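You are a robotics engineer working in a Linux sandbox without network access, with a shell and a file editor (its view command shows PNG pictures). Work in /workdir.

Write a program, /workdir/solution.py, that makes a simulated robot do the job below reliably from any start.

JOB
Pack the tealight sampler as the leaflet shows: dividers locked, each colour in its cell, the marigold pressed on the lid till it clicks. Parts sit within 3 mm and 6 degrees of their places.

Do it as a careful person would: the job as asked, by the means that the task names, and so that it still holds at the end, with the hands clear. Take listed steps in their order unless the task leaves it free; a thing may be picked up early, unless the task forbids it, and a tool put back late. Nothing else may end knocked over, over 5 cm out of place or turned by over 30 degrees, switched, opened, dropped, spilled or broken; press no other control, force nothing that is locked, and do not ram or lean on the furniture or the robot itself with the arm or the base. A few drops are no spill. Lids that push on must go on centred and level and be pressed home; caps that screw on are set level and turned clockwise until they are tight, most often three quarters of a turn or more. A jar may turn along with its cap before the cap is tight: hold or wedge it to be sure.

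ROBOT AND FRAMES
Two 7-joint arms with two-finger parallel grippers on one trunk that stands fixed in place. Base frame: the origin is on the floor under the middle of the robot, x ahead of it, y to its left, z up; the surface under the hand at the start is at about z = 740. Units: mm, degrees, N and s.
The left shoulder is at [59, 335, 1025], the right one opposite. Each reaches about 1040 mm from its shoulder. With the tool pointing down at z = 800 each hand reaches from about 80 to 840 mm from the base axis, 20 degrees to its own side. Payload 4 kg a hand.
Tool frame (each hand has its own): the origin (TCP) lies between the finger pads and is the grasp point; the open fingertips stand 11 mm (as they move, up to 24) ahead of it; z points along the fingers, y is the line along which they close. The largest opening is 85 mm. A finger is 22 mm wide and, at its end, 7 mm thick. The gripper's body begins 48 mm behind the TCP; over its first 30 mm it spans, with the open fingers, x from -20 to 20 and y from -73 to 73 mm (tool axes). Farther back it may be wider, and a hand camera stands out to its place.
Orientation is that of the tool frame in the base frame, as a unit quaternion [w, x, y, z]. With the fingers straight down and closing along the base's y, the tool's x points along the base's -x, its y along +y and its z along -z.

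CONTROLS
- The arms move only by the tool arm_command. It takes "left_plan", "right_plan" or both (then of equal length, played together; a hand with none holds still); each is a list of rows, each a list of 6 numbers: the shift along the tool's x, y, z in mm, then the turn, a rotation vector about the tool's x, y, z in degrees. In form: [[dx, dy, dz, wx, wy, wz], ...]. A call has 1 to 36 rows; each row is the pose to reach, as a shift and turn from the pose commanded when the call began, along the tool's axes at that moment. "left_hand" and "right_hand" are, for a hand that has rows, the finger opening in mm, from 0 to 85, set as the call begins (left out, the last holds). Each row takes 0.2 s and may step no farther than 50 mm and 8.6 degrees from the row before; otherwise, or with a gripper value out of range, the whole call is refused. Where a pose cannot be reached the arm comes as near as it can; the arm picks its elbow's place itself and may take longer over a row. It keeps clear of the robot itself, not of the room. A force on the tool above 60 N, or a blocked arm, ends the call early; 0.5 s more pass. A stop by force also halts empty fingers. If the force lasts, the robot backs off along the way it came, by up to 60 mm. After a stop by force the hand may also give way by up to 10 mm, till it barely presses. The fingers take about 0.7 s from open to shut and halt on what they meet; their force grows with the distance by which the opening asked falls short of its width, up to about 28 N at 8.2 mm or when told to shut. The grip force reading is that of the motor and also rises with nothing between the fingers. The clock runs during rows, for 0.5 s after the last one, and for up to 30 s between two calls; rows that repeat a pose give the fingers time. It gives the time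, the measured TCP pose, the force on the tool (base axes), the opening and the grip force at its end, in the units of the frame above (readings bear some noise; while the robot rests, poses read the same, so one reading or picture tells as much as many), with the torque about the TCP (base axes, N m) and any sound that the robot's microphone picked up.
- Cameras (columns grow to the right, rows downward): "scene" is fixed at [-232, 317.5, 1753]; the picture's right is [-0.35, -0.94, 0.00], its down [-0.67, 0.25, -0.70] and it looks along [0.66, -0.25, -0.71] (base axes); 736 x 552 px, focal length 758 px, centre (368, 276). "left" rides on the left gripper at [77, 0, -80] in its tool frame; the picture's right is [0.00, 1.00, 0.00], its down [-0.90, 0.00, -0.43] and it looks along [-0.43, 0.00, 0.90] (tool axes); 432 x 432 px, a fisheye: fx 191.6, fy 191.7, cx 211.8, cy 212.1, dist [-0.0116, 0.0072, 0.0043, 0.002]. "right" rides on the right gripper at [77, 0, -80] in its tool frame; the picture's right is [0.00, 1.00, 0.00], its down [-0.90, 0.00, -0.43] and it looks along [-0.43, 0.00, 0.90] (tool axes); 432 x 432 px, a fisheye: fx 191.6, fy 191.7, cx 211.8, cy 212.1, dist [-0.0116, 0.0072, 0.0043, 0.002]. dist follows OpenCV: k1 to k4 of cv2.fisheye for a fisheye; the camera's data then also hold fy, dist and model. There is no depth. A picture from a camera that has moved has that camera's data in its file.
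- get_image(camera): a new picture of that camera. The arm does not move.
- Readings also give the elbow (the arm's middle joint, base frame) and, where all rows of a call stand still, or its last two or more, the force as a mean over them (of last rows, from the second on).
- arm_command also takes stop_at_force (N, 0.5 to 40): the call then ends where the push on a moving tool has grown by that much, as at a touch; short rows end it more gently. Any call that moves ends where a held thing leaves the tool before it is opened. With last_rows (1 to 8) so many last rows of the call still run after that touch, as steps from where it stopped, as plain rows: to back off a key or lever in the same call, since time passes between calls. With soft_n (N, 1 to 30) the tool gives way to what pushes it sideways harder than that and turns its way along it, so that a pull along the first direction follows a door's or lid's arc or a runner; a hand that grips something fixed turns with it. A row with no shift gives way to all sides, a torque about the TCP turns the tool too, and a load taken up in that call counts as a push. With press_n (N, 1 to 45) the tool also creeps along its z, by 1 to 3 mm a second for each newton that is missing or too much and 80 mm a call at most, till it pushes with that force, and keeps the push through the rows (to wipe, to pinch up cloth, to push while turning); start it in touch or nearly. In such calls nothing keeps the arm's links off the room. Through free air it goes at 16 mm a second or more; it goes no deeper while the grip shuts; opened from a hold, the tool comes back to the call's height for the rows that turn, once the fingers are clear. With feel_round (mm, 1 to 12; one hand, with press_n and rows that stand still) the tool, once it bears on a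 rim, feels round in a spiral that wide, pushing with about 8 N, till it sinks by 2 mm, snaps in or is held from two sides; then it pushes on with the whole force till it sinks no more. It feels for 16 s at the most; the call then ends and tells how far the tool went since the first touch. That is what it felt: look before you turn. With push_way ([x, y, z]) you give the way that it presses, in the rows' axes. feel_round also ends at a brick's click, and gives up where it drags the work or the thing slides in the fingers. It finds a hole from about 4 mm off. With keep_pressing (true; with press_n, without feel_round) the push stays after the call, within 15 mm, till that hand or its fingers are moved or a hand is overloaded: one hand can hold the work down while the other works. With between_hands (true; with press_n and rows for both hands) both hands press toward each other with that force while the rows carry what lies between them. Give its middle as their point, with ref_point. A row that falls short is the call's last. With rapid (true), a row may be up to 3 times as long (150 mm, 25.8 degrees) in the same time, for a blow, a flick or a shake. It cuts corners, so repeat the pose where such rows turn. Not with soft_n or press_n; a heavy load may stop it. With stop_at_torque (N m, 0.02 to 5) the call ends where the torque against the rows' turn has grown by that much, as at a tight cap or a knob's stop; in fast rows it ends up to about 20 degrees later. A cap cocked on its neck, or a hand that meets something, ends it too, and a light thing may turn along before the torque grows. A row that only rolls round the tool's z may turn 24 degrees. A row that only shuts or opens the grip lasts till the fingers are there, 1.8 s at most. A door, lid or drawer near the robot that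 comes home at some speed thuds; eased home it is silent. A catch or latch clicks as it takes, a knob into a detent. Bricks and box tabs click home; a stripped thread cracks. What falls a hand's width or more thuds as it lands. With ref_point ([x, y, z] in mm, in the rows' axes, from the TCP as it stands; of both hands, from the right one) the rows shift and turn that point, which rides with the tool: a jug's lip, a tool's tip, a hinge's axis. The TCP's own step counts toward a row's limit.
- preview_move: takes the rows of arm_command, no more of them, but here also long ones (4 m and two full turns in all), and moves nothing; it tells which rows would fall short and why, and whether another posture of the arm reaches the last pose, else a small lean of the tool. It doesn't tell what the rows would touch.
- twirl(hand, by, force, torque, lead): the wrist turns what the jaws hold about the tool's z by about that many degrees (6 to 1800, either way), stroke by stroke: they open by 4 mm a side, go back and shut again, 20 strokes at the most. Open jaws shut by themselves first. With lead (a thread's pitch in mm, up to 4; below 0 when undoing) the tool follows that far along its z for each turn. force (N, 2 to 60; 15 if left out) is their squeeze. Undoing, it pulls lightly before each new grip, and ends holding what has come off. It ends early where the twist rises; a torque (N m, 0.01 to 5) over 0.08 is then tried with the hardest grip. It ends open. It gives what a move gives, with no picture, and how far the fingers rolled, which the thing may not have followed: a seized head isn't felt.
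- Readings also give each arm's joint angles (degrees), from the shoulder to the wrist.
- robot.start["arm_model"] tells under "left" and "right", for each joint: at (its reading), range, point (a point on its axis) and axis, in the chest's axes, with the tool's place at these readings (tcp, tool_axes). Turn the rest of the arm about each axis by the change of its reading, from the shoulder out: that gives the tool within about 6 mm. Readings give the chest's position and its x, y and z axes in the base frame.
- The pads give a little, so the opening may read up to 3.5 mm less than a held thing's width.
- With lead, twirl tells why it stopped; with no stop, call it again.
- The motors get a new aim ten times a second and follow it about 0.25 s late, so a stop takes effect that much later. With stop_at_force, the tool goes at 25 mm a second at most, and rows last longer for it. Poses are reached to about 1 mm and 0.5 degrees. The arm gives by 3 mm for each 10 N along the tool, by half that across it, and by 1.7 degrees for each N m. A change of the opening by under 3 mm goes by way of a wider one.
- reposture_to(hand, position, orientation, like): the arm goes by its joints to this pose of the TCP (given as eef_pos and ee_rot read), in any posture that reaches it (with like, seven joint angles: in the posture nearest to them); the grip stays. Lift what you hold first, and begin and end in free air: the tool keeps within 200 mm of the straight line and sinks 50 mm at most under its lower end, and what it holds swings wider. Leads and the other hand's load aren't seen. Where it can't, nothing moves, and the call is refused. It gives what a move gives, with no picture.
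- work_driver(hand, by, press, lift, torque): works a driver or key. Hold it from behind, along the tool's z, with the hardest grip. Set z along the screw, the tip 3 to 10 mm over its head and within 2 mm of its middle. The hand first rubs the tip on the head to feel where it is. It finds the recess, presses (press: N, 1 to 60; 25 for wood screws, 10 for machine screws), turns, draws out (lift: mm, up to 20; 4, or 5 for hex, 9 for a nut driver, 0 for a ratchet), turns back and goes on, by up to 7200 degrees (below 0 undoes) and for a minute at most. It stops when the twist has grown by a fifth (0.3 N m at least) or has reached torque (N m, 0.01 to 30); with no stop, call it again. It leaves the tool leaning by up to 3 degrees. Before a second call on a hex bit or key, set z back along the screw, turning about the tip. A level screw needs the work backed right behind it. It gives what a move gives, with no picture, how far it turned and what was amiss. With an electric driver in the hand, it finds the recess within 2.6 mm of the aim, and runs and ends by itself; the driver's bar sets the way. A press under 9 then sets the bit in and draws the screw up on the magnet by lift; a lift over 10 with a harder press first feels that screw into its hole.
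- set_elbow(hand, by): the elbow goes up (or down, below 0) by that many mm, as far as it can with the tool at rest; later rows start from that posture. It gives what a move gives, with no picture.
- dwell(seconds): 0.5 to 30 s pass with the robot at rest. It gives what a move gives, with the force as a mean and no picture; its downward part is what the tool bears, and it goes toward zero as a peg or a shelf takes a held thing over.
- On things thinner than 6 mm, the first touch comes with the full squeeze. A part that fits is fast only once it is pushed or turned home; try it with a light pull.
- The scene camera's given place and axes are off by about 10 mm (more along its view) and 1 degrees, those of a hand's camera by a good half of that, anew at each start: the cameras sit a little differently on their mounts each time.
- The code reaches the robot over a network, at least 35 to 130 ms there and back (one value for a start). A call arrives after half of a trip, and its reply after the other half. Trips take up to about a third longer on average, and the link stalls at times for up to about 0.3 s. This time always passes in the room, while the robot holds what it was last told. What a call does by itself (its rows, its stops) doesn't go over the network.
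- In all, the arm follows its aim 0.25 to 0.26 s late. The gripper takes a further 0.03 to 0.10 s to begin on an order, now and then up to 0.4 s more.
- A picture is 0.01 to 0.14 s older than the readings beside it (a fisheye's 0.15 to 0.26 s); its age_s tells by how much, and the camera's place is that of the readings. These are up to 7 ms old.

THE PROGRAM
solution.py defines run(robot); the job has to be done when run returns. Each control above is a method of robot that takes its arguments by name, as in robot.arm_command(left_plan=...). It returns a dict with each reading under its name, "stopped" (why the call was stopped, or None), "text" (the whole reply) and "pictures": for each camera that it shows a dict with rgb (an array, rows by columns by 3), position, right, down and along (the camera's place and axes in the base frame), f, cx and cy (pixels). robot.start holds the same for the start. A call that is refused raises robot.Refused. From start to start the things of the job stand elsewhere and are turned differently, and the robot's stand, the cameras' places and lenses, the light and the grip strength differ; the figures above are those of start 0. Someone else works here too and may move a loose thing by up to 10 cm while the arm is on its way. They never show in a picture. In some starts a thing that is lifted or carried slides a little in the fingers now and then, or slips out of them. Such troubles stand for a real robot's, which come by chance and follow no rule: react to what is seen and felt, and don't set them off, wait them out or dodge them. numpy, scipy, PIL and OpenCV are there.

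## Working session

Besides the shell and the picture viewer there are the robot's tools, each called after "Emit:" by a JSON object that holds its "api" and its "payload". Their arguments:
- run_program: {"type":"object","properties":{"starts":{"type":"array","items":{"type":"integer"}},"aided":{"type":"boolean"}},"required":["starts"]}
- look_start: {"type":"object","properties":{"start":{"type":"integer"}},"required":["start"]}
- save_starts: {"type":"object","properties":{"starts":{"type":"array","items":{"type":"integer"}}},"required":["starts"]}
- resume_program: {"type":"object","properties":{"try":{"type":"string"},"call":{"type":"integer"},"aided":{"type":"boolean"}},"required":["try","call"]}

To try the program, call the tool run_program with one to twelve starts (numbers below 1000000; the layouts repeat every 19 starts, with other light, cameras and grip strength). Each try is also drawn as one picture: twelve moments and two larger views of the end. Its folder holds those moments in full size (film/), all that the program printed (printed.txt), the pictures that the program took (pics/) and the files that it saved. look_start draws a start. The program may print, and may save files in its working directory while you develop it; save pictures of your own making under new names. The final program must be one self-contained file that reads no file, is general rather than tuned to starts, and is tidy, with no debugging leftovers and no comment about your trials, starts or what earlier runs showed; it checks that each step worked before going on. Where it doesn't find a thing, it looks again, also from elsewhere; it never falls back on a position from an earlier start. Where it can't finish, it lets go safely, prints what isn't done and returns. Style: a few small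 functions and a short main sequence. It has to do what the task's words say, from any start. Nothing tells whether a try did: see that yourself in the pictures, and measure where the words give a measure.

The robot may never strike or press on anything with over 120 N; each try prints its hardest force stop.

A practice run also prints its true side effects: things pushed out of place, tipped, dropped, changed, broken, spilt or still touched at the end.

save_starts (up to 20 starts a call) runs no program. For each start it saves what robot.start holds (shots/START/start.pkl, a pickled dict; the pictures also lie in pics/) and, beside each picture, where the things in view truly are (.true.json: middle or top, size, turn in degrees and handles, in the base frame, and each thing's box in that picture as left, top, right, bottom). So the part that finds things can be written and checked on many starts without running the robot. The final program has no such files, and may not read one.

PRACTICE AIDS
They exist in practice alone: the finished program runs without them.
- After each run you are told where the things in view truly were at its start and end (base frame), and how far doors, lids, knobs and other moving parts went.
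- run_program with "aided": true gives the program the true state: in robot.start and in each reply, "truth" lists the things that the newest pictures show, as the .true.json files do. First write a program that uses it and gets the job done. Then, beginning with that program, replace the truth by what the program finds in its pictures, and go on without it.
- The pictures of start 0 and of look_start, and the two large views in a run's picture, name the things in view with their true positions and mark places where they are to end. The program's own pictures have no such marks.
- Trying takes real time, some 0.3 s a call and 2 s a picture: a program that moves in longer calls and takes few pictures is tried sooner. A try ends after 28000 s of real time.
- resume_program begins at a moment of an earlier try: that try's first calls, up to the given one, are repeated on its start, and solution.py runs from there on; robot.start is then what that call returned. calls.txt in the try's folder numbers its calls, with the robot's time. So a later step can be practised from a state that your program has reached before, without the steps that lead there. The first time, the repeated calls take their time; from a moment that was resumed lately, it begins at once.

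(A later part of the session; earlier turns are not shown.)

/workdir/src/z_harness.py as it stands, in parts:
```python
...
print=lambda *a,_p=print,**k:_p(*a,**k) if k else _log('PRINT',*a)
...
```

```bash
cd /workdir; cat src/a_base.py src/b_shapes.py; cat src/d_arm.py
```

```text
"""Packs the tealight sampler with the right arm, finding all things with its hand camera.

Poses are 4x4 matrices in the base frame (mm, degrees). A thing's pose is that of the middle of
its top face, with x along its length and z up.
"""
from contextlib import suppress
from dataclasses import dataclass, replace
from typing import Callable

import cv2
import numpy as np
from numpy.linalg import inv, norm
from scipy import ndimage
from scipy.optimize import differential_evolution
from scipy.spatial.transform import Rotation

TABLE_TOP, MAT_TOP = 740.0, 748.0


class Trouble(Exception):
    """A step did not work out."""


# ---------------------------------------------------------------- poses

def frame(position=(0, 0, 0), turn=(0, 0, 0)):
    """Pose(s) from a position and a rotation vector."""
    position, turn = np.broadcast_arrays(np.asarray(position, float), np.asarray(turn, float))
    pose = np.tile(np.eye(4), position.shape[:-1] + (1, 1))
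    pose[..., :3, :3] = Rotation.from_rotvec(turn.copy(), degrees=True).as_matrix()
    pose[..., :3, 3] = position
    return pose


def shift(x=0.0, y=0.0, z=0.0):
    return frame((x, y, z))


def spin(angle):
    return frame(turn=np.multiply.outer(angle, (0, 0, 1)))


def pitch(angle):
    return frame(turn=np.multiply.outer(angle, (0, 1, 0)))


def roll(angle):
    return frame(turn=np.multiply.outer(angle, (1, 0, 0)))


def apply(pose, points):
    return points @ np.swapaxes(pose[..., :3, :3], -1, -2) + pose[..., None, :3, 3]


def as_row(pose):
    return np.r_[pose[:3, 3], Rotation.from_matrix(pose[:3, :3]).as_rotvec(degrees=True)]


def bearing(vector):
    return np.degrees(np.arctan2(vector[..., 1], vector[..., 0]))


def tilt(pose):
    return np.degrees(np.arccos(min(pose[2, 2], 1.0)))


def apart(a, b):
    return norm(a[:2, 3] - b[:2, 3])


def close_by(a, b, distance, angle):
    row = as_row(inv(a) @ b)
    return norm(row[:3]) < distance and norm(row[3:]) < angle


def level(pose, height=None):
    return shift(*pose[:2, 3], pose[2, 3] if height is None else height) @ spin(bearing(pose[:, 0]))


# ---------------------------------------------------------------- the things of the job

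def light(rgb):
    return rgb.mean(-1) / 255


def dark(rgb):
    return -light(rgb)


def blue(rgb):
    return rgb[..., 2] / 255


def white(rgb):
    return (rgb[..., 2] - 0.7 * rgb[..., 0]) / 130


def kraft(rgb):
    return (rgb[..., 0] - rgb[..., 2]) / 160


def cream(rgb):
    return np.maximum(rgb[..., 1] - 0.95 * rgb[..., 2], 0) / 80


def hue(angle, floor=0.0):
    """A tone that grows with the strength of one hue, whatever the exposure."""
    axes = spin(angle)[:2, :2]

    def tone(rgb):
        colour = np.log((rgb[..., ::2] + 10) / (rgb[..., 1:2] + 10)) @ axes
        return np.clip(colour[..., 0] - 1.3 * np.abs(colour[..., 1]) - floor, 0, 0.7)
    return tone


@dataclass(frozen=True)
class Shape:
    """An upright box or disc whose tone is higher than that around it."""
    name: str
    length: float
    width: float
    height: float
    tone: Callable
    disc: bool = False
    edges: tuple = (0,)  # depths under the top face at which a side that faces the camera shows edges
    detail: "Shape" = None  # a further outline that lies in the same frame
    near_side: bool = False  # only the side that faces the camera shows an edge

    def outline(self):
        """Points round the top face and their outward normals."""
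        if self.disc:
            normals = spin(np.arange(0, 360, 7.5))[:, :3, 0]
            return normals * self.length / 2, normals
        half = np.array([self.length, self.width, 0]) / 2
        counts = (35, 5, 35, 5) if self.height and self.width < 20 else (20, 20, 20, 20)
        normals = np.repeat([[0, 1, 0], [1, 0, 0], [0, -1, 0], [-1, 0, 0]], counts, axis=0)
        along = np.concatenate([np.linspace(-1, 1, count) for count in counts])[:, None] * np.abs(normals[:, [1, 0, 2]])
        return normals * half + along * np.maximum(half - 4, 0), normals

    def outside(self, points):
        """How far points, given in the thing's own frame, lie beyond its outline."""
        if self.disc:
            return np.hypot(points[..., 0], points[..., 1]) - self.length / 2
        return np.maximum(np.abs(points[..., 0]) - self.length / 2,
                          np.abs(points[..., 1]) - self.width / 2)


MAT = Shape("mat", 780, 358, 8, dark)
LEAFLET = Shape("leaflet's foot", 420, 5, 0, dark)
TRAY = Shape("tray", 187.5, 136.6, 20.7, cream, edges=(0, 20.7))
RIBBON = Shape("ribbon", 193.6, 12, 0, hue(56))
LID = Shape("lid", 193.6, 142.6, 15, light, edges=(0, 15), detail=RIBBON)
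LONG = Shape("long divider", 182.4, 2, 16, kraft, edges=(0, 16))
SHORT = Shape("short divider", 131.4, 2, 16, white, edges=(0, 16))
WAX = Shape("wax", 37.5, 37.5, 15, light, disc=True, near_side=True)
ROSE, LAVENDER, MINT = TEALIGHTS = [
    Shape(f"{name} tealight", 38.4, 38.4, 15, hue(angle), disc=True, edges=(15,), detail=WAX)
    for name, angle in (("rose", 10), ("lavender", 56), ("mint", -138))]
MARIGOLD = Shape("marigold", 42, 42, 7, kraft, disc=True)
BLOOM = replace(MARIGOLD, tone=hue(-70, 0.3))
BOW = Shape("bow", 70, 22, 18, light)
TUMBLED = Shape("tumbled tealight", 38.4, 38.4, 15, light, disc=True)
WALL = Shape("tray's wall", 187.5, 2, 20.7, light)

# A divider on its side has its top edge towards +y; TOPPLED is its frame in that of the standing one.
LYING = {shape: replace(shape, name=f"fallen {shape.name}", width=16, height=2, edges=(0,))
         for shape in (LONG, SHORT)}
TOPPLED = shift(z=-8) @ roll(90) @ shift(z=1)
NOTCHES = {LONG: [(x, 5, 0) for x in (-45, 0, 45)], SHORT: [(x, -5, 0) for x in (-22.5, 22.5)]}
RACKS = {SHORT: (Shape("rack", 96, 110, 9, light), (-42, 0, 42)),
         LONG: (Shape("rack", 140, 64, 9, light), (-20, 20))}

# Places of the things' top faces in the tray's frame, as the leaflet shows them.
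TRAY_TOP = MAT_TOP + TRAY.height
FLOOR = -18.0
SLOTS = {LONG: [shift(0, y, FLOOR + 16) for y in (22.5, -22.5)],
         SHORT: [shift(x, 0, FLOOR + 16) @ spin(90) for x in (0, -45, 45)]}
PATTERN = ((ROSE, LAVENDER, MINT, ROSE),
           (LAVENDER, MINT, MINT, LAVENDER),
           (ROSE, MINT, LAVENDER, ROSE))
CELLS = [(colour, shift(x, y, FLOOR + 15)) for y, row in zip((45, 0, -45), PATTERN)
         for x, colour in zip((-67.5, -22.5, 22.5, 67.5), row)]
SIDES = [shift(y=y) for y in (-67.3, 67.3)] + [shift(x) @ spin(90) for x in (-92.7, 92.7)]
LID_PLACE = shift(z=1.5)
STUD = np.array([62.0, 38.5, 0.0])


@dataclass(eq=False)
class Thing:
    shape: Shape
    pose: np.ndarray

    def outside(self, points):
        return self.shape.outside(apply(inv(self.pose), points))

    def beside(self, pose):
        return self.outside(pose[None, :3, 3])[0]

    def distance(self, points):
        """How far points lie beside the thing or above it."""
        local = apply(inv(self.pose), points)
        return np.maximum(self.shape.outside(local), local[..., 2])

    def middle(self):
        return self.pose @ shift(z=-self.shape.height / 2)

    def corners(self):
        top = self.shape.outline()[0]
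        return apply(self.pose, np.vstack([top, top - (0, 0, self.shape.height)]))


# ---------------------------------------------------------------- the arm

SHOULDER, LEFT_SHOULDER = np.array([60.0, -330.0, 1025.0]), np.array([60.0, 335.0, 1025.0])
UPPER_ARM, FOREARM, WRIST_TO_TCP = 421.0, 314.5, 309.5
NEAREST, FARTHEST = 255.0, 728.0
OUT_OF_REACH = 1000.0


def pointing_down(heading, lean=0.0):
    """A tool whose camera side faces the heading and whose fingers lean that way by lean."""
    return spin(heading) @ pitch(-lean) @ roll(180)


def wrist(pose):
    return pose[..., :3, 3] - WRIST_TO_TCP * pose[..., :3, 2] - SHOULDER


def joints(pose):
    """The six angles that bring the tool to a pose with the elbow straight up."""
    reach = wrist(pose)
    span = np.clip(norm(reach, axis=-1), 150, UPPER_ARM + FOREARM - 0.01)
    elbow = np.degrees(np.arccos((span ** 2 - UPPER_ARM ** 2 - FOREARM ** 2) / (2 * UPPER_ARM * FOREARM)))
    lift = np.degrees(np.arccos(reach[..., 2] / norm(reach, axis=-1))
                      - np.arccos((span ** 2 + UPPER_ARM ** 2 - FOREARM ** 2) / (2 * UPPER_ARM * span)))
    rest = pitch(-lift - elbow) @ spin(-bearing(reach)) @ pose @ spin(180)
    bend = np.degrees(np.arccos(np.clip(rest[..., 2, 2], -1, 1)))
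    turn = bearing(rest[..., 2, :2] * (-1, 1))
    return np.stack([bearing(reach), lift, elbow, bearing(rest[..., 2]), bend, turn], -1)


def tool_pose(angles):
    pan, lift, elbow, twist, bend, turn = angles.T
    return (shift(*SHOULDER) @ spin(pan) @ pitch(lift) @ shift(z=UPPER_ARM) @ pitch(elbow) @ shift(z=FOREARM)
            @ spin(twist) @ pitch(bend) @ spin(turn - 180) @ shift(z=WRIST_TO_TCP))


def strain(pose):
    """Nought for an easy pose, growing towards the arm's limits, OUT_OF_REACH or more past them."""
    span = norm(wrist(pose), axis=-1)
    _, lift, _, twist, bend, turn = np.moveaxis(joints(pose), -1, 0)
    used = np.array([1 + (span - FARTHEST) / 40, 1 + (NEAREST - span) / 50, (20 - lift) / 20, (32 - bend) / 20,
                     (bend - 95) / 18, (np.abs(twist) - 60) / 80, (np.abs(turn) - 70) / 75]).clip(0)
    return (used ** 2 + OUT_OF_REACH * (used > 1.001)).sum(0)


def within_reach(poses):
    """The poses, shifted on the level until the wrist can get there."""
    reach = wrist(poses)
    out = norm(reach[..., :2], axis=-1)
    limits = [np.sqrt(np.maximum(span ** 2 - reach[..., 2] ** 2, 1)) for span in (NEAREST, FARTHEST)]
    return frame(reach * (1, 1, 0) * (np.clip(out, *limits) / out - 1)[..., None]) @ poses


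def hand_points(opening):
    """Points on the hand's skin, in the tool frame."""
    tip, half = fingertip(opening), opening / 2
    rings = np.array([(11, half, tip), (11, half + 7, tip), (11, half + 9, tip - 12), (11, half + 12, tip - 25),
                      (14, half + 30, tip - 45), (20, half + 31, -48), (38, 40, -78), (42, 42, -160), (45, 45, -300)])
    camera = [CAMERA + (x, y, z) for x in (-20, 22) for y in (-22, 22) for z in (-20, 18)]
    return np.vstack([rings * (x, y, 1) for x in (-1, 0, 1) for y in (-1, 1)] + camera)


def in_steps(poses, step):
    """A path through the poses, from the second on, in steps that one row may take."""
    path = []
    for start, end in zip(poses, poses[1:]):
        row = as_row(inv(start) @ end)
        count = int(max(norm(row[:3]) / step, norm(row[3:]) / 8)) + 1
        path += [start @ frame(row[:3] * k / count, row[3:] * k / count) for k in range(1, count + 1)]
    return path


class Hand:
    """One hand. pose is where it reads, aim where it is without the joints' play.

    load is the thing it holds, posed in the tool frame; lost is a load that has left the fingers.
    """

    def __init__(self, robot, side):
        self.robot, self.side, self.lens = robot, side, np.zeros(7)
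        self.load = self.lost = None
        self.note(robot.start)

    def note(self, reply, wanted=None):
        turn = Rotation.from_quat(np.roll(reply[self.side + "_ee_rot"], -1)).as_rotvec(degrees=True)
        self.pose = self.aim = frame(reply[self.side + "_eef_pos"], turn)
        self.opening, self.angles = reply[self.side + "_finger_gap"], reply[self.side + "_joint angles"]
        self.stopped, self.heard = reply.get("stopped") or "", reply.get("heard") or ""
        if wanted is not None and not self.stopped and close_by(wanted, self.pose, 2, 0.6):
            error = as_row(inv(wanted) @ self.pose)
            self.aim = wanted @ frame(0.4 * error[:3], 0.4 * error[3:])
        if self.load and (self.opening < 0.5 * GRIPS[self.load.shape].width or "left the tool" in self.stopped):
            self.lost, self.load = Thing(self.load.shape, self.pose @ self.load.pose), None
            raise Trouble(f"the {self.lost.shape.name} left the fingers")

    def follow(self, poses, step=45, opening=None, **options):
        path = in_steps([self.aim, *poses], step)
        if opening is not None:
            options[self.side + "_hand"] = float(opening)
        for first in range(0, len(path), 36):
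            part = path[first:first + 36]
            options[self.side + "_plan"] = [as_row(inv(self.aim) @ pose).tolist() for pose in part]
            self.note(self.robot.arm_command(**options), part[-1])
            if self.stopped:
                break

    def settle(self, pose, step=10):
        self.follow([pose, pose], step)
        self.check_arrival(pose)

    def check_arrival(self, pose):
        if not self.stopped and not close_by(self.pose, pose, 3, 1):
            self.note(self.robot.dwell(seconds=1), pose)
        if self.stopped or not close_by(self.pose, pose, 6, 2):
            raise Trouble("the arm did not get where it was sent")

    def touch(self, pose, beyond=0, force=4):
        """Creeps down to a pose or beyond it, but stops on what it meets. Gives the height left."""
        self.follow([shift(z=-beyond) @ pose], step=2.5, stop_at_force=force)
        return self.pose[2, 3] - pose[2, 3]

    def press(self, force, path, **options):
        """Presses straight down while the tool follows a level path."""
        self.follow(path, press_n=force, push_way=(-self.aim[2, :3]).tolist(), **options)

    def set_fingers(self, opening):
        self.follow([self.aim] * 2, opening=opening)

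    def reposture(self, pose):
        """Goes to a pose by the joints, ending with the elbow up."""
        own_shoulder = shift(*(SHOULDER - LEFT_SHOULDER) * (self.side == "left"))
        pan, lift, elbow, twist, bend, turn = joints(own_shoulder @ pose).tolist()
        self.note(self.robot.reposture_to(
            hand=self.side, position=pose[:3, 3].tolist(), like=[pan, lift, 0, elbow, -twist, bend, -turn],
            orientation=np.roll(Rotation.from_matrix(pose[:3, :3]).as_quat(), 1).tolist()), pose)

    def raise_elbow(self):
        self.note(self.robot.set_elbow(hand=self.side, by=200), self.aim)

    def straighten(self):
        """Takes an easy posture high above the bench."""
        self.reposture(shift(*SHOULDER) @ spin(bearing(self.pose[:3, 3] - SHOULDER)) @ shift(400, 0, 40)
                       @ pointing_down(0))

    def look(self):
        picture = self.robot.get_image(camera=self.side)["pictures"][self.side]
        return View(picture, self.pose, self.opening, self.lens, self.load)

    def points(self):
        return np.vstack([hand_points(self.opening)] + ([self.load.corners()] if self.load else []))


def park(helper):
    """Swings the left hand round its shoulder, away from the bench."""
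    start = helper.pose
    arm = start[:3, 3] - LEFT_SHOULDER
    shares = np.linspace(0, 1, 21)[1:]
    radii = np.interp(shares, (0, 0.4), (norm(arm[:2]), 340))
    heights = np.interp(shares, (0, 0.3), (arm[2], 50))
    helper.follow([shift(*LEFT_SHOULDER) @ spin(bearing(arm) + share * (70 - bearing(arm))) @ shift(radius, 0, height)
                   @ spin(-bearing(arm)) @ shift(*-start[:3, 3]) @ start
                   for share, radius, height in zip(shares, radii, heights)])
```

```bash
cd /workdir; cat src/e_bench.py
```

```text
# ---------------------------------------------------------------- the bench

CARRY_HEIGHT = 797.0
LEAFLET_LEAN, LEAFLET_HEIGHT = np.radians(25), 290.0
BENCH_END = 615.0  # along the mat from its middle; a wall stands just beyond
LEVEL_SLACK, FREE_SLACK = (6, 6, 0, 0, 0, 3), (5, 5, 4, 4, 4, 3)


def vantage(target, tools, distance):
    """Tool poses, turned as given, whose camera looks on a target from about straight above."""
    angle = np.clip(np.arcsin(tools[..., 2, 0]), np.radians(-10), np.radians(17))
    sight = np.stack([-np.sin(angle), 0 * angle, np.cos(angle)], -1)
    return frame(target[:3, 3] - tools[..., :3, 3]) @ tools @ frame(-CAMERA - distance * sight)


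class Bench:
    """What is known to lie where, and moves of the right hand that keep clear of it."""

    def __init__(self, robot):
        self.robot, self.hand, self.helper = robot, Hand(robot, "right"), Hand(robot, "left")
        self.mat = self.leaflet = self.tray = self.lid = None
        self.racks, self.loose, self.locked, self.failed_grasps = [], [], [], []
        self.served, self.filled, self.closed = set(), set(), False

    def obstacles(self, *left_out):
        things = [self.tray, self.lid, *self.racks, *self.loose]
        return [thing for thing in things if thing and thing not in left_out]

    def leaflet_gap(self, points):
        """How far points lie before or beside the leaflet, which leans back from its foot."""
        x, y, z = np.moveaxis(apply(inv(self.leaflet.pose), points), -1, 0)
        return np.maximum(z * np.sin(LEAFLET_LEAN) - y * np.cos(LEAFLET_LEAN) - 8,
                          np.abs(x) - self.leaflet.shape.length / 2 - 30)

    def end_gap(self, points):
        return BENCH_END - apply(inv(self.mat.pose), points)[..., 0]

    def open_ground(self, points, *others):
        """Which points lie on or by the mat, and not on the given things."""
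        local = apply(inv(self.mat.pose), points)
        free = (np.abs(local[..., 0]) < 650) & (np.abs(local[..., 1] - 50) < 290) & (self.leaflet_gap(points) > 0)
        for thing in filter(None, others):
            free &= thing.outside(points) > 10
        return free

    def effort(self, poses, opening, obstacles):
        """A cost of tool poses: for the arm's strain, tight spots, far turns and earlier failures."""
        points = apply(poses, hand_points(opening))
        gaps = np.min([thing.distance(points) for thing in obstacles]
                      + [self.leaflet_gap(points), self.end_gap(points)], axis=-1)
        turning = 1 - poses[..., :3, 0] @ self.hand.pose[:3, 0]
        repeats = sum((norm(poses[..., :3, 3] - failed[:3, 3], axis=-1) < 15)
                      & (norm(poses[..., :3, :3] - failed[:3, :3], axis=(-1, -2)) < 0.6) for failed in self.failed_grasps)
        return strain(poses) + (((8 - gaps).clip(0) / 4) ** 2).sum(0) + 0.3 * turning + repeats

    def cleared(self, poses):
        """The poses, kept over the bench and raised until hand and load pass over everything."""
        overhang = self.end_gap(apply(poses, self.hand.points())).min(-1).clip(None, 0)
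        poses = frame(np.multiply.outer(overhang, self.mat.pose[:3, 0])) @ poses
        points = apply(poses, self.hand.points())
        x, y, _ = np.moveaxis(apply(inv(self.leaflet.pose), points), -1, 0)
        beside = (np.abs(x) - self.leaflet.shape.length / 2 - 35).clip(0)
        roof = TABLE_TOP + np.minimum((y + 20) / np.tan(LEAFLET_LEAN), LEAFLET_HEIGHT - 6 * beside)
        rise = (np.maximum(roof, CARRY_HEIGHT) - points[..., 2]).max(-1).clip(0)
        return within_reach(frame(np.multiply.outer(rise, (0, 0, 1))) @ poses)

    def travel(self, goal, opening=None):
        """Goes up, over by the joints and down to a pose."""
        hand = self.hand
        if hand.angles[1] < 0 or abs(hand.angles[2]) > 100:
            hand.follow([self.cleared(hand.pose)])
            hand.straighten()
        elif abs(hand.angles[2]) > 20:
            hand.raise_elbow()
        start, end = self.cleared(np.array([hand.pose, goal]))
        count = int(max(norm(end[:3, 3] - start[:3, 3]) / 28, norm(as_row(inv(start) @ end)[3:]) / 5)) + 2
        shares = (1 - np.cos(np.linspace(0, np.pi, count + 1))) / 2
        path = tool_pose(joints(start) + shares[:, None] * (joints(end) - joints(start)))
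        path[:, 2, 3] = start[2, 3] + shares * (end[2, 3] - start[2, 3])
        hand.follow([*self.cleared(path), goal, goal], opening=opening)
        hand.check_arrival(goal)

    def adjust(self, goal):
        """Goes to a pose: straight if it is close by, else by way of free air."""
        if not close_by(self.hand.pose, goal, 15, 10):
            self.travel(goal)
        self.hand.settle(goal)

    def look_from(self, pose):
        self.travel(self.cleared(pose), None if self.hand.load else 85)
        return self.hand.look()

    def look_at(self, target, distance, heading=0.0, lean=0.0):
        """A view of a target; heading counts from the way from the shoulder to it."""
        leans = np.arange(-40, 55, 5)
        wanted = vantage(target, pointing_down(bearing(target[:3, 3] - SHOULDER) + heading, leans), distance)
        poses = self.cleared(wanted)
        shifted = norm(poses[:, :3, 3] - wanted[:, :3, 3], axis=1)
        return self.look_from(poses[np.argmin(strain(poses) + ((leans - lean) / 15) ** 2 + (shifted / 40) ** 2)])

    def look_aside(self, target, distance, offset):
        """A view of a target from an offset along its y axis, with the hand turned so that it stays in the picture."""
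        heading = (bearing(target[:, 1]) - bearing(target[:3, 3] - SHOULDER)) % 180 - 90
        return self.look_at(level(target @ shift(y=offset), target[2, 3]), distance, heading)

    def overview(self):
        """Views of the whole mat and its surroundings."""
        spots = [self.mat.pose @ shift(x, 20) for x in (-380, -125, 125, 380)]
        if apart(spots[-1], self.hand.pose) < apart(spots[0], self.hand.pose):
            spots.reverse()
        across = bearing(self.mat.pose[:, 1])
        return [self.look_at(spot, 340, across - bearing(spot[:3, 3] - SHOULDER), 15) for spot in spots]


# ---------------------------------------------------------------- finding things

def facing_away(pose):
    """The pose or its half turn, whichever has its y axis pointing away from the robot."""
    return pose if pose[:2, 1] @ (pose[:3, 3] - SHOULDER)[:2] > 0 else pose @ spin(180)


def find_mat(bench):
    hand = bench.hand
    views = [View(bench.robot.start["pictures"]["right"], hand.pose, hand.opening, hand.lens)]
    for turn in (-35, 10, 55, None):
        (contrast, pose), = search(MAT, views, shift(550, -200, MAT_TOP), 450)
        pose, quality = fit(MAT, pose, views, (10, 10, 0, 0, 0, 3))
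        if contrast > 0.12 and quality > 0.3:
            bench.mat = Thing(MAT, facing_away(pose))
            bench.leaflet = Thing(replace(LEAFLET, length=900), level(bench.mat.pose @ shift(y=200), TABLE_TOP))
            return
        if turn is not None:
            hand.reposture(shift(*SHOULDER) @ spin(turn) @ shift(430, 0, 50) @ pointing_down(0, 20))
            views = views[1:] + [hand.look()]
    raise Trouble("the mat was not found")


def find_leaflet(bench, views):
    """Narrows the room kept free for the leaflet down to where its foot shows."""
    (contrast, pose), = search(LEAFLET, views, level(bench.mat.pose @ shift(y=290), TABLE_TOP), 200,
                               lambda points: apply(inv(bench.mat.pose), points)[..., 1] > 215)
    if contrast > 0.09:
        bench.leaflet = Thing(LEAFLET, pose if pose[:3, 1] @ bench.mat.pose[:3, 1] > 0 else pose @ spin(180))


def find_lid(bench, views, middle, reach):
    contrast, pose = max((search(RIBBON, views, level(middle, ground + LID.height), reach, bench.open_ground)[0]
                          for ground in np.linspace(MAT_TOP, TRAY_TOP, 3)), key=lambda match: match[0])
    if contrast < 0.08:
        raise Trouble("the lid was not found")
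    bench.lid = bench.lid or Thing(LID, pose)
    bench.lid.pose = pose if pose[:3, 0] @ bench.lid.pose[:3, 0] > 0 else pose @ spin(180)


def find_tray(bench, views, middle, reach):
    (contrast, pose), = search(TRAY, views, level(middle, TRAY_TOP - 4), reach,
                               lambda points: bench.open_ground(points, bench.lid))
    if contrast < 0.07:
        raise Trouble("the tray was not found")
    bench.tray = bench.tray or Thing(TRAY, pose)
    bench.tray.pose = level(pose if pose[:3, 0] @ bench.tray.pose[:3, 0] > 0 else pose @ spin(180), TRAY_TOP)


def find_dividers(bench, views):
    def allowed(points):
        inner = bench.mat.outside(points) < -30
        return inner & np.all([thing.outside(points) > 28 for thing in bench.obstacles()], axis=0)

    bench.racks, bench.loose = [], []
    for shape, (rack, rows) in RACKS.items():
        (contrast, pose), = search(shape, views, level(bench.mat.pose, MAT_TOP + 13), 400, allowed, rows=rows)
        if contrast < 0.05:
            raise Trouble(f"the {shape.name}s were not found")
        bench.racks.append(Thing(rack, level(pose, MAT_TOP + rack.height)))
        bench.loose += [Thing(shape, level(pose, MAT_TOP + 20) @ shift(y=row)) for row in rows]


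def mat_edge(bench, pose):
    """How far a spot lies beyond the mat's nearest edge, and the bearing out over that edge."""
    local = (inv(bench.mat.pose) @ pose)[:2, 3]
    past = np.abs(local) - (MAT.length / 2, MAT.width / 2)
    return past.max(), bearing(bench.mat.pose[:, past.argmax()] * local[past.argmax()])


def resting(bench, shape, pose):
    """How a disc lies at this spot: on the lid, the mat or the table, or leaning on the mat's edge."""
    (beyond, outward), radius = mat_edge(bench, pose), shape.length / 2
    if bench.lid.beside(pose) < 0:
        return level(pose, bench.lid.pose[2, 3] + shape.height)
    if not 0 < beyond < radius:
        return level(pose, shape.height + (MAT_TOP if beyond <= 0 else TABLE_TOP))
    slope = np.arcsin(MAT.height / (radius + beyond))
    top = TABLE_TOP + radius * np.sin(slope) + shape.height * np.cos(slope)
    return shift(*pose[:2, 3], top) @ spin(outward) @ pitch(np.degrees(slope))


def find_discs(bench, views, middle, reach):
    """Renews what is known of the tealights and the marigold round a place, but for those on the tray."""
    def in_sight(thing):
        return (apart(thing.pose, middle) < reach - 5 and (thing.shape is MARIGOLD or bench.tray.beside(thing.pose) > 10)
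                and any(view.sees(thing.corners()).all() for view in views))

    bench.loose = [thing for thing in bench.loose if not (thing.shape.disc and in_sight(thing))]
    for shape, least in [(colour, 0.13) for colour in TEALIGHTS] + [(MARIGOLD, 0.06)]:
        known = [thing for thing in bench.loose if thing.shape is shape]
        known += [bench.tray] * (shape is not MARIGOLD)
        known += [Thing(replace(RIBBON, length=210, width=30), bench.lid.pose)] * (shape is LAVENDER)
        for contrast, pose in search(BLOOM if shape is MARIGOLD else shape, views, level(middle, MAT_TOP + 6), reach,
                                     lambda points: bench.open_ground(points, *known), count=6):
            if contrast > least:
                bench.loose.append(Thing(shape, resting(bench, shape, pose)))


def calibrate(bench):
    """Finds how the camera really sits on the hand, from views of the tray's rim."""
    find_tray(bench, [bench.look_at(bench.tray.pose, 260)], bench.tray.pose, 150)
    views = [bench.look_at(bench.tray.pose, *stance) for stance in
             ((250, -80, 15), (160, -80, -20), (150, -10, 0), (160, 75, 30), (190, 80, -25))]
    pose = bench.tray.pose
    for _ in range(3):
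        pose, quality = fit(TRAY, level(pose, TRAY_TOP), views, (20, 20, 1, 0, 0, 5), (16, 12, 8, 5, 3, 2, 2), calibrate=True)
    if quality < 0.65:
        bench.hand.lens[:] = 0
        raise Trouble("the views of the tray do not agree")
    bench.tray.pose = pose


def survey(bench):
    views = bench.overview()
    find_leaflet(bench, views)
    find_lid(bench, views, bench.mat.pose, 600)
    find_tray(bench, views, bench.mat.pose, 400)
    calibrate(bench)
    bench.mat.pose = fit(MAT, bench.mat.pose, views, (10, 10, 0, 0, 0, 3))[0]
    find_dividers(bench, views)
    find_discs(bench, views, bench.mat.pose, 680)


def measure_tray(bench):
    """Measures the tray anew, and seeks it if it was moved. Gives the view of it."""
    for heading in (0, 40, -40):
        view = bench.look_at(bench.tray.pose, 190, heading)
        pose, quality = fit(TRAY, bench.tray.pose, [view], LEVEL_SLACK)
        if quality > 0.7 and apart(pose, bench.tray.pose) < 10:
            bench.tray.pose = pose
            return view
        find_tray(bench, [bench.look_at(bench.tray.pose, 280, heading)], bench.tray.pose, 150)
    raise Trouble("the tray could not be measured")


def read_cells(bench):
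    """Notes which cells hold their colour. A tealight that lies otherwise on the tray counts as loose."""
    view, tray = measure_tray(bench), bench.tray
    bench.filled = set()
    bench.loose = [thing for thing in bench.loose if thing.shape not in TEALIGHTS or tray.beside(thing.pose) > 10]
    for colour in TEALIGHTS:
        matches = search(colour, [view], level(tray.pose, TRAY_TOP - 3), 130, lambda points: tray.outside(points) < 10, count=5)
        for pose in [pose for contrast, pose in matches if contrast > 0.17]:
            index = np.argmin([apart(pose, tray.pose @ cell) for _, cell in CELLS])
            place = tray.pose @ CELLS[index][1]
            if CELLS[index][0] is colour and apart(pose, place) < 7 and (
                    index in bench.served or fit(colour, place, [view], (3, 3, 0, 0, 0, 0))[1] > 0.75):
                bench.filled.add(index)
            else:
                bench.loose.append(Thing(colour, level(pose, TRAY_TOP + 12)))
    bench.served |= bench.filled


def measure_disc(bench, thing, views):
    """A disc's pose and the fit's quality. One that does not lie plainly flat is tried in many ways."""
    shape = thing.shape
    flat, quality = fit(shape, thing.pose, views, (5, 5, 0, 0, 0, 0))
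    beyond, outward = mat_edge(bench, flat)
    if quality > 0.72 and tilt(flat) < 1 and not -5 < beyond < shape.length / 2 + 5:
        return flat, quality
    spot = shift(*flat[:2, 3], shape.height) @ spin(outward)
    starts = [shift(z=MAT_TOP - 2) @ spot @ pitch(slope) for slope in (0, 14, 26)] + [shift(z=TABLE_TOP) @ spot]
    if quality < 0.6:
        starts += [shift(z=TRAY_TOP) @ spot] + [shift(z=MAT_TOP + 10) @ spot @ spin(way) @ pitch(25) for way in (0, 90, 180, 270)]
    pose, quality = best_fit(shape, starts, views, (5, 5, 5, 10, 10, 0))
    pose = level(pose) if tilt(pose) < 7 else pose
    lowest = Thing(shape, pose).corners()[:, 2].min()
    sinking = min((lowest - ground for ground in (TABLE_TOP, MAT_TOP)), key=abs)
    return shift(z=-sinking * (lowest < MAT_TOP + 4)) @ pose, quality


def measure_tumbled(bench, thing):
    """The middle of a tealight that may lie any way round, with z towards its wick."""
    shape, near = thing.shape, level(thing.pose, TRAY_TOP)
    others = [other for other in bench.loose if other.shape is shape and other is not thing]
    others += [Thing(shape, bench.tray.pose @ cell) for index, (colour, cell) in enumerate(CELLS)
               if colour is shape and index in bench.filled]
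    views = [bench.look_at(near @ spin(way) @ shift(70), 140) for way in (0, 90, 180, 270)]
    middle, quality = fit_blots(shape, near, views, others)
    if quality < 0.4:
        raise Trouble(f"the {shape.name} is not where it was")
    outward = middle[:3, 3] - bench.tray.pose[:3, 3]
    if middle[:3, 2] @ (outward / norm(outward) + (0, 0, 3)) < 0:
        middle = middle @ roll(180)
    view = bench.look_aside(middle @ roll(90), 120, 100)
    return middle if shows_wick(shape, middle @ shift(z=shape.height / 2), view) else middle @ roll(180)


def measure(bench, thing, views):
    """Refines the pose of a thing that lies on the bench."""
    if thing.shape.disc:
        pose, quality = measure_disc(bench, thing, views)
    elif thing.shape is LID:
        starts = [thing.pose @ shift(x, 0, z) for x in (0, -12, 12) for z in (0, -14, 14)]
        pose, quality = best_fit(LID, starts, views, FREE_SLACK)
    else:
        pose, quality = fit(thing.shape, thing.pose, views, LEVEL_SLACK)
    if quality < 0.5:
        raise Trouble(f"the {thing.shape.name} is not where it was")
    thing.pose = pose


def measure_load(hand, view):
    """Notes if the load has slid in the fingers. Tells whether it shows plainly."""
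    load, view = hand.load, View(view.picture, view.tool, view.opening, view.lens)
    expected = view.tool @ load.pose
    reach = 56 if load.shape in RACKS else 7
    starts = [view.tool @ shift(x) @ load.pose for x in range(-reach, reach + 1, 7)]
    pose, quality = best_fit(load.shape, starts, [view], GRIPS[load.shape].play)
    if quality > 0.6 and (load.shape is LID or apart(pose, expected) > 2):
        load.pose = inv(view.tool) @ pose
    return quality > 0.6


def still_there(thing, view):
    pose, quality = fit(thing.shape, thing.pose, [view], (1, 1, 0, 0, 0, 0.3), (4, 3, 2))
    return quality > 0.5 and apart(pose, thing.pose) < 1.6


def find_stud(bench):
    """The stud's foot in the lid's frame: of its two possible corners, the one that shows brass."""
    darkness = []
    for corner in (STUD, -STUD):
        spot = bench.lid.pose @ shift(*corner[:2], 3)
        patch = plan_view([bench.look_at(spot, 140)], level_grid(spot, 9, 0.5), blue)
        darkness.append(1 - ndimage.gaussian_filter(patch, 3)[14:23, 14:23].min() / np.percentile(patch, 80))
    return (STUD, -STUD)[np.argmax(darkness)]


def match_divider(bench, shape, near, distance, reach):
    """Looks for a stray divider from above and from both sides. Gives it and the view from above."""
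    near, tray = level(near, TRAY_TOP), bench.tray.pose
    views = [bench.look_aside(near, distance, side * distance) for side in (0, -0.4, 0.4)]
    known = [thing for thing in bench.loose if thing.shape is shape]
    known += [Thing(shape, tray @ slot) for locked, slot in bench.locked if locked is shape]
    known += [Thing(WALL, tray @ side) for side in SIDES]

    def stray(thing):
        ends = apply(thing.middle(), np.outer((-0.5, 0.5), (shape.length, 0, 0)))
        offsets = [apply(inv(other.middle()), ends) for other in known]
        return ends[:, 2].mean() > MAT_TOP - 9 and all(
            norm(offset[:, 1:], axis=1).max() > 5 or abs(offset[:, 0].mean()) > shape.length for offset in offsets)

    matches, slack = [(0, None)], (8, 5, 6, 8, 6, 3)
    for form in (shape, LYING[shape]):
        for contrast, pose in search(form, views[:1], near, reach, count=3,
                                     allowed=lambda points: np.min([thing.outside(points) for thing in known], axis=0) > 3):
            sight = (pose[:3, 3] - views[0].eye) / (pose[2, 3] - views[0].eye[2])
            starts = [frame(sight * (form.height - drop)) @ pose @ pitch(slope) for drop in (18, 8, -2) for slope in (0, -10, 10)]
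            pose = best_fit(form, starts, views, slack)[0]
            pose, quality = best_fit(form, [pose @ roll(angle) for angle in (0, -20, 20)], views, slack)
            if quality > 0.5 and stray(Thing(form, pose)):
                pose, quality = best_fit(form, [pose @ shift(x) for x in range(-56, 57, 14)], views, slack)
                matches.append((quality + 2 * contrast, Thing(form, pose)))
    return max(matches, key=lambda match: match[0])[1], views[0]


def top_edge_up(shape, thing, view):
    """A found divider as one that stands, or as one that lies with its top edge towards +y."""
    pose = thing.pose
    if thing.shape is shape:
        sway = np.degrees(np.arcsin(pose[2, 1]))
        return Thing(shape, pose @ roll(-sway * (abs(sway) < 20)))
    if abs(pose[2, 1]) > np.sin(np.radians(40)):
        return Thing(shape, pose @ spin(0 if pose[2, 1] > 0 else 180) @ inv(TOPPLED))
    spots = np.array(NOTCHES[shape])[:, None] + np.outer(np.arange(-3, 3.1, 0.5), (1, 0, 0))
    return Thing(thing.shape, min(pose @ spin((0, 180)), key=lambda turned: shape.tone(
        view.sample(view.project(apply(turned, spots)))).min(1).sum()))


def find_fallen(bench, shape, near):
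    """Finds a divider that stands, leans or lies round a place."""
    for distance, reach in ((190, 120), (320, 260)):
        thing, view = match_divider(bench, shape, near, distance, reach)
        if thing:
            thing, view = match_divider(bench, shape, thing.pose, 165, 45)
        if thing:
            return top_edge_up(shape, thing, view)
    raise Trouble(f"the fallen {shape.name} was not found")
```

```bash
cd /workdir; cat > t28.py <<'E'
import glob,collections,numpy as np
R=collections.defaultdict(list)
for f in sorted(glob.glob('runs/031_start*/log.txt')):
    for l in open(f):
        if 'TRIAL' in l:
            p=l.split();v=p[3];R[v].append([int(f.split('start')[1].split('/')[0])]+list(map(float,p[4:])))
for v,r in sorted(R.items()):
    r=np.array(r);print(v,len(r),'fail',(r[:,4]>5).sum(),'between',((r[:,4]>2)&(r[:,4]<=5)).sum(),'time %.1f'%r[:,5].mean(),'walk %.1f'%np.hypot(r[:,6],r[:,7]).mean())
    print(r[r[:,4]>2][:,:5])
E
python3 t28.py; tail -30 runs/031_start46/log.txt | cut -c1-200
```

```text
v0 41 fail 13 between 0 time 10.6 walk 2.2
[[39.   2.   1.5  2.   7.8]
 [39.   1.  -1.5 -2.   7.8]
 [39.   2.   0.   3.   7.7]
 [40.   2.   1.5  2.   7.8]
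 [40.   1.  -1.5 -2.   9.6]
 [40.   2.   0.   3.  11.2]
 [52.   1.  -1.5 -2.   7.9]
 [52.   2.   0.   3.   7.6]
 [56.   2.   1.5  2.   7.2]
 [56.   1.  -1.5 -2.   7.2]
 [56.   2.   0.   3.   7.3]
 [57.   2.   1.5  2.   7. ]
 [57.   2.   0.   3.   6.9]]
v1 42 fail 0 between 2 time 10.2 walk 2.0
[[40.   1.   0.   3.   3.5]
 [40.   2.   0.   3.   3.4]]
v2 42 fail 4 between 2 time 12.1 walk 1.8
[[40.   2.   0.   0.   8.3]
 [40.   2.   1.5  2.  10.3]
 [40.   1.  -1.5 -2.   9.6]
 [40.   1.   0.   3.   3.6]
 [40.   2.   0.   3.   3.1]
 [52.   1.  -1.5 -2.   7.9]]
v3 42 fail 3 between 3 time 11.4 walk 2.3
[[40.   2.   1.5  2.   2.5]
 [40.   1.  -1.5 -2.   2.4]
 [40.   1.   0.   3.   3.4]
 [40.   2.   0.   3.  10.9]
 [52.   2.   0.   3.   7.7]
 [57.   2.   0.   3.   6.9]]
 150  337 TRIAL v2 1 1.5 2 0.2 5.5 -1.5 1.2 -0.3
 152  340   fit still_there tray q1.00 [686  97 770  -8   0] d [-0.   0.1  0.1] vs true [-0.3  0.6  1.3] yaw -0.3 tilt 0 
 157  353   fit measure_tray tray q1.00 [684  97 770  -9   0] d [-1.3  0.7 -0. ] vs true [0.5 0.4 1.3] yaw -0.5 tilt 0 
 157  353 TRIAL v3 1 1.5 2 -0.4 7.3 -1.3 0.7 -0.0
 157  353 TROUBLE the place for the short divider is out of reach [33 61 -3 36  3 83 -1]
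 157  353 PRINT Trouble: the place for the short divider is out of reach
 159  355   fit measure_tray tray q1.00 [685  97 770  -9   0] d [ 0.1  0.1 -0.1] vs true [0.6 0.5 1.3] yaw -0.6 tilt 0 
 159  355   fit <genexpr> short q0.00 [573  21 863  34  10] d [ 0.  0. -0.] vs true [-46.4 -31.5   0.6] yaw 0.3 tilt 10 
 159  355   fit <genexpr> short q0.00 [579  25 863  34  10] d [ 0.  0. -0.] vs true [-40.6 -27.5   0.6] yaw 0.3 tilt 10 
 159  355   fit <genexpr> short q0.00 [584  29 863  34  10] d [ 0. -0. -0.] vs true [-34.8 -23.6   0.5] yaw 0.3 tilt 10 
 159  355   fit <genexpr> short q0.00 [590  33 863  34  10] d [ 0.  0. -0.] vs true [-29.  -19.6   0.5] yaw 0.3 tilt 10 
 159  355   fit <genexpr> short q0.67 [596  37 863  34  10] d [-0.  -0.2 -0.1] vs true [-23.1 -15.9   0.4] yaw 0.2 tilt 10 
 159  355   fit <genexpr> short q0.74 [602  41 863  34  10] d [-0.  -0.2 -0.1] vs true [-17.3 -11.9   0.4] yaw 0.3 tilt 10 
 159  355   fit <genexpr> short q0.78 [608  45 863  34  10] d [-0.  -0.2 -0.1] vs true [-11.6  -8.    0.4] yaw 0.3 tilt 10 
 159  355   fit <genexpr> short q1.00 [619  52 862  34  10] d [ 6.3 -0.2 -0. ] vs true [-0.7 -0.5 -0.8] yaw 0.3 tilt 10 
 159  355   fit <genexpr> short q1.00 [619  53 863  34  10] d [-0.4 -0.2 -0. ] vs true [-0.4 -0.3  0.4] yaw 0.3 tilt 10 
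 159  355   fit <genexpr> short q0.82 [625  57 863  34  10] d [ 0.  -0.2 -0. ] vs true [5.7 3.9 0.3] yaw 0.3 tilt 10 
 159  355   fit <genexpr> short q0.82 [632  61 863  34  10] d [ 1.1 -0.1 -0. ] vs true [12.4  8.5  0. ] yaw 0.3 tilt 10 
 159  355   fit <genexpr> short q0.82 [632  61 864  34  10] d [-5.8 -0.1 -0. ] vs true [12.5  8.6  1.2] yaw 0.3 tilt 10 
 159  355   fit <genexpr> short q0.73 [646  71 862  34  10] d [ 4.9 -0.1  0.1] vs true [27.  18.5 -0.7] yaw 0.5 tilt 10 
 159  355   fit <genexpr> short q0.73 [646  71 863  34  10] d [-2.1 -0.1  0.1] vs true [27.1 18.6  0.5] yaw 0.4 tilt 10 
 159  355   fit <genexpr> short q0.62 [654  76 863  34  10] d [ 0.  -0.1 -0. ] vs true [34.6 23.7  0.1] yaw 0.3 tilt 10 
 159  355   fit <genexpr> short q0.58 [660  80 863  34  10] d [ 0.  -0.1  0. ] vs true [40.4 27.7  0.1] yaw 0.3 tilt 10 
 159  355   fit <genexpr> short q0.54 [665  84 863  34  10] d [ 0. -0.  0.] vs true [46.1 31.6  0. ] yaw 0.3 tilt 10 
 159  355 TROUBLE the place for the short divider is out of reach [33 62 -3 36  3 83 -1]
 159  355 PRINT Trouble: the place for the short divider is out of reach
 159  355 TROUBLE trials [33 62 -3 36  3 83 -1]
 159  355 PRINT Not done: trials, and the steps after it
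 161  362   touch 3 left -0.0 stopped err [-0.2  0.4 -0.  -0.  -0.2  0.3] gap 1.9 q [-7 59  3 52 18]
 165  367 NOTE cpu 28 {'t_arm': 482, 't_rep': 6, 't_get': 67, 't_set': 6}
```

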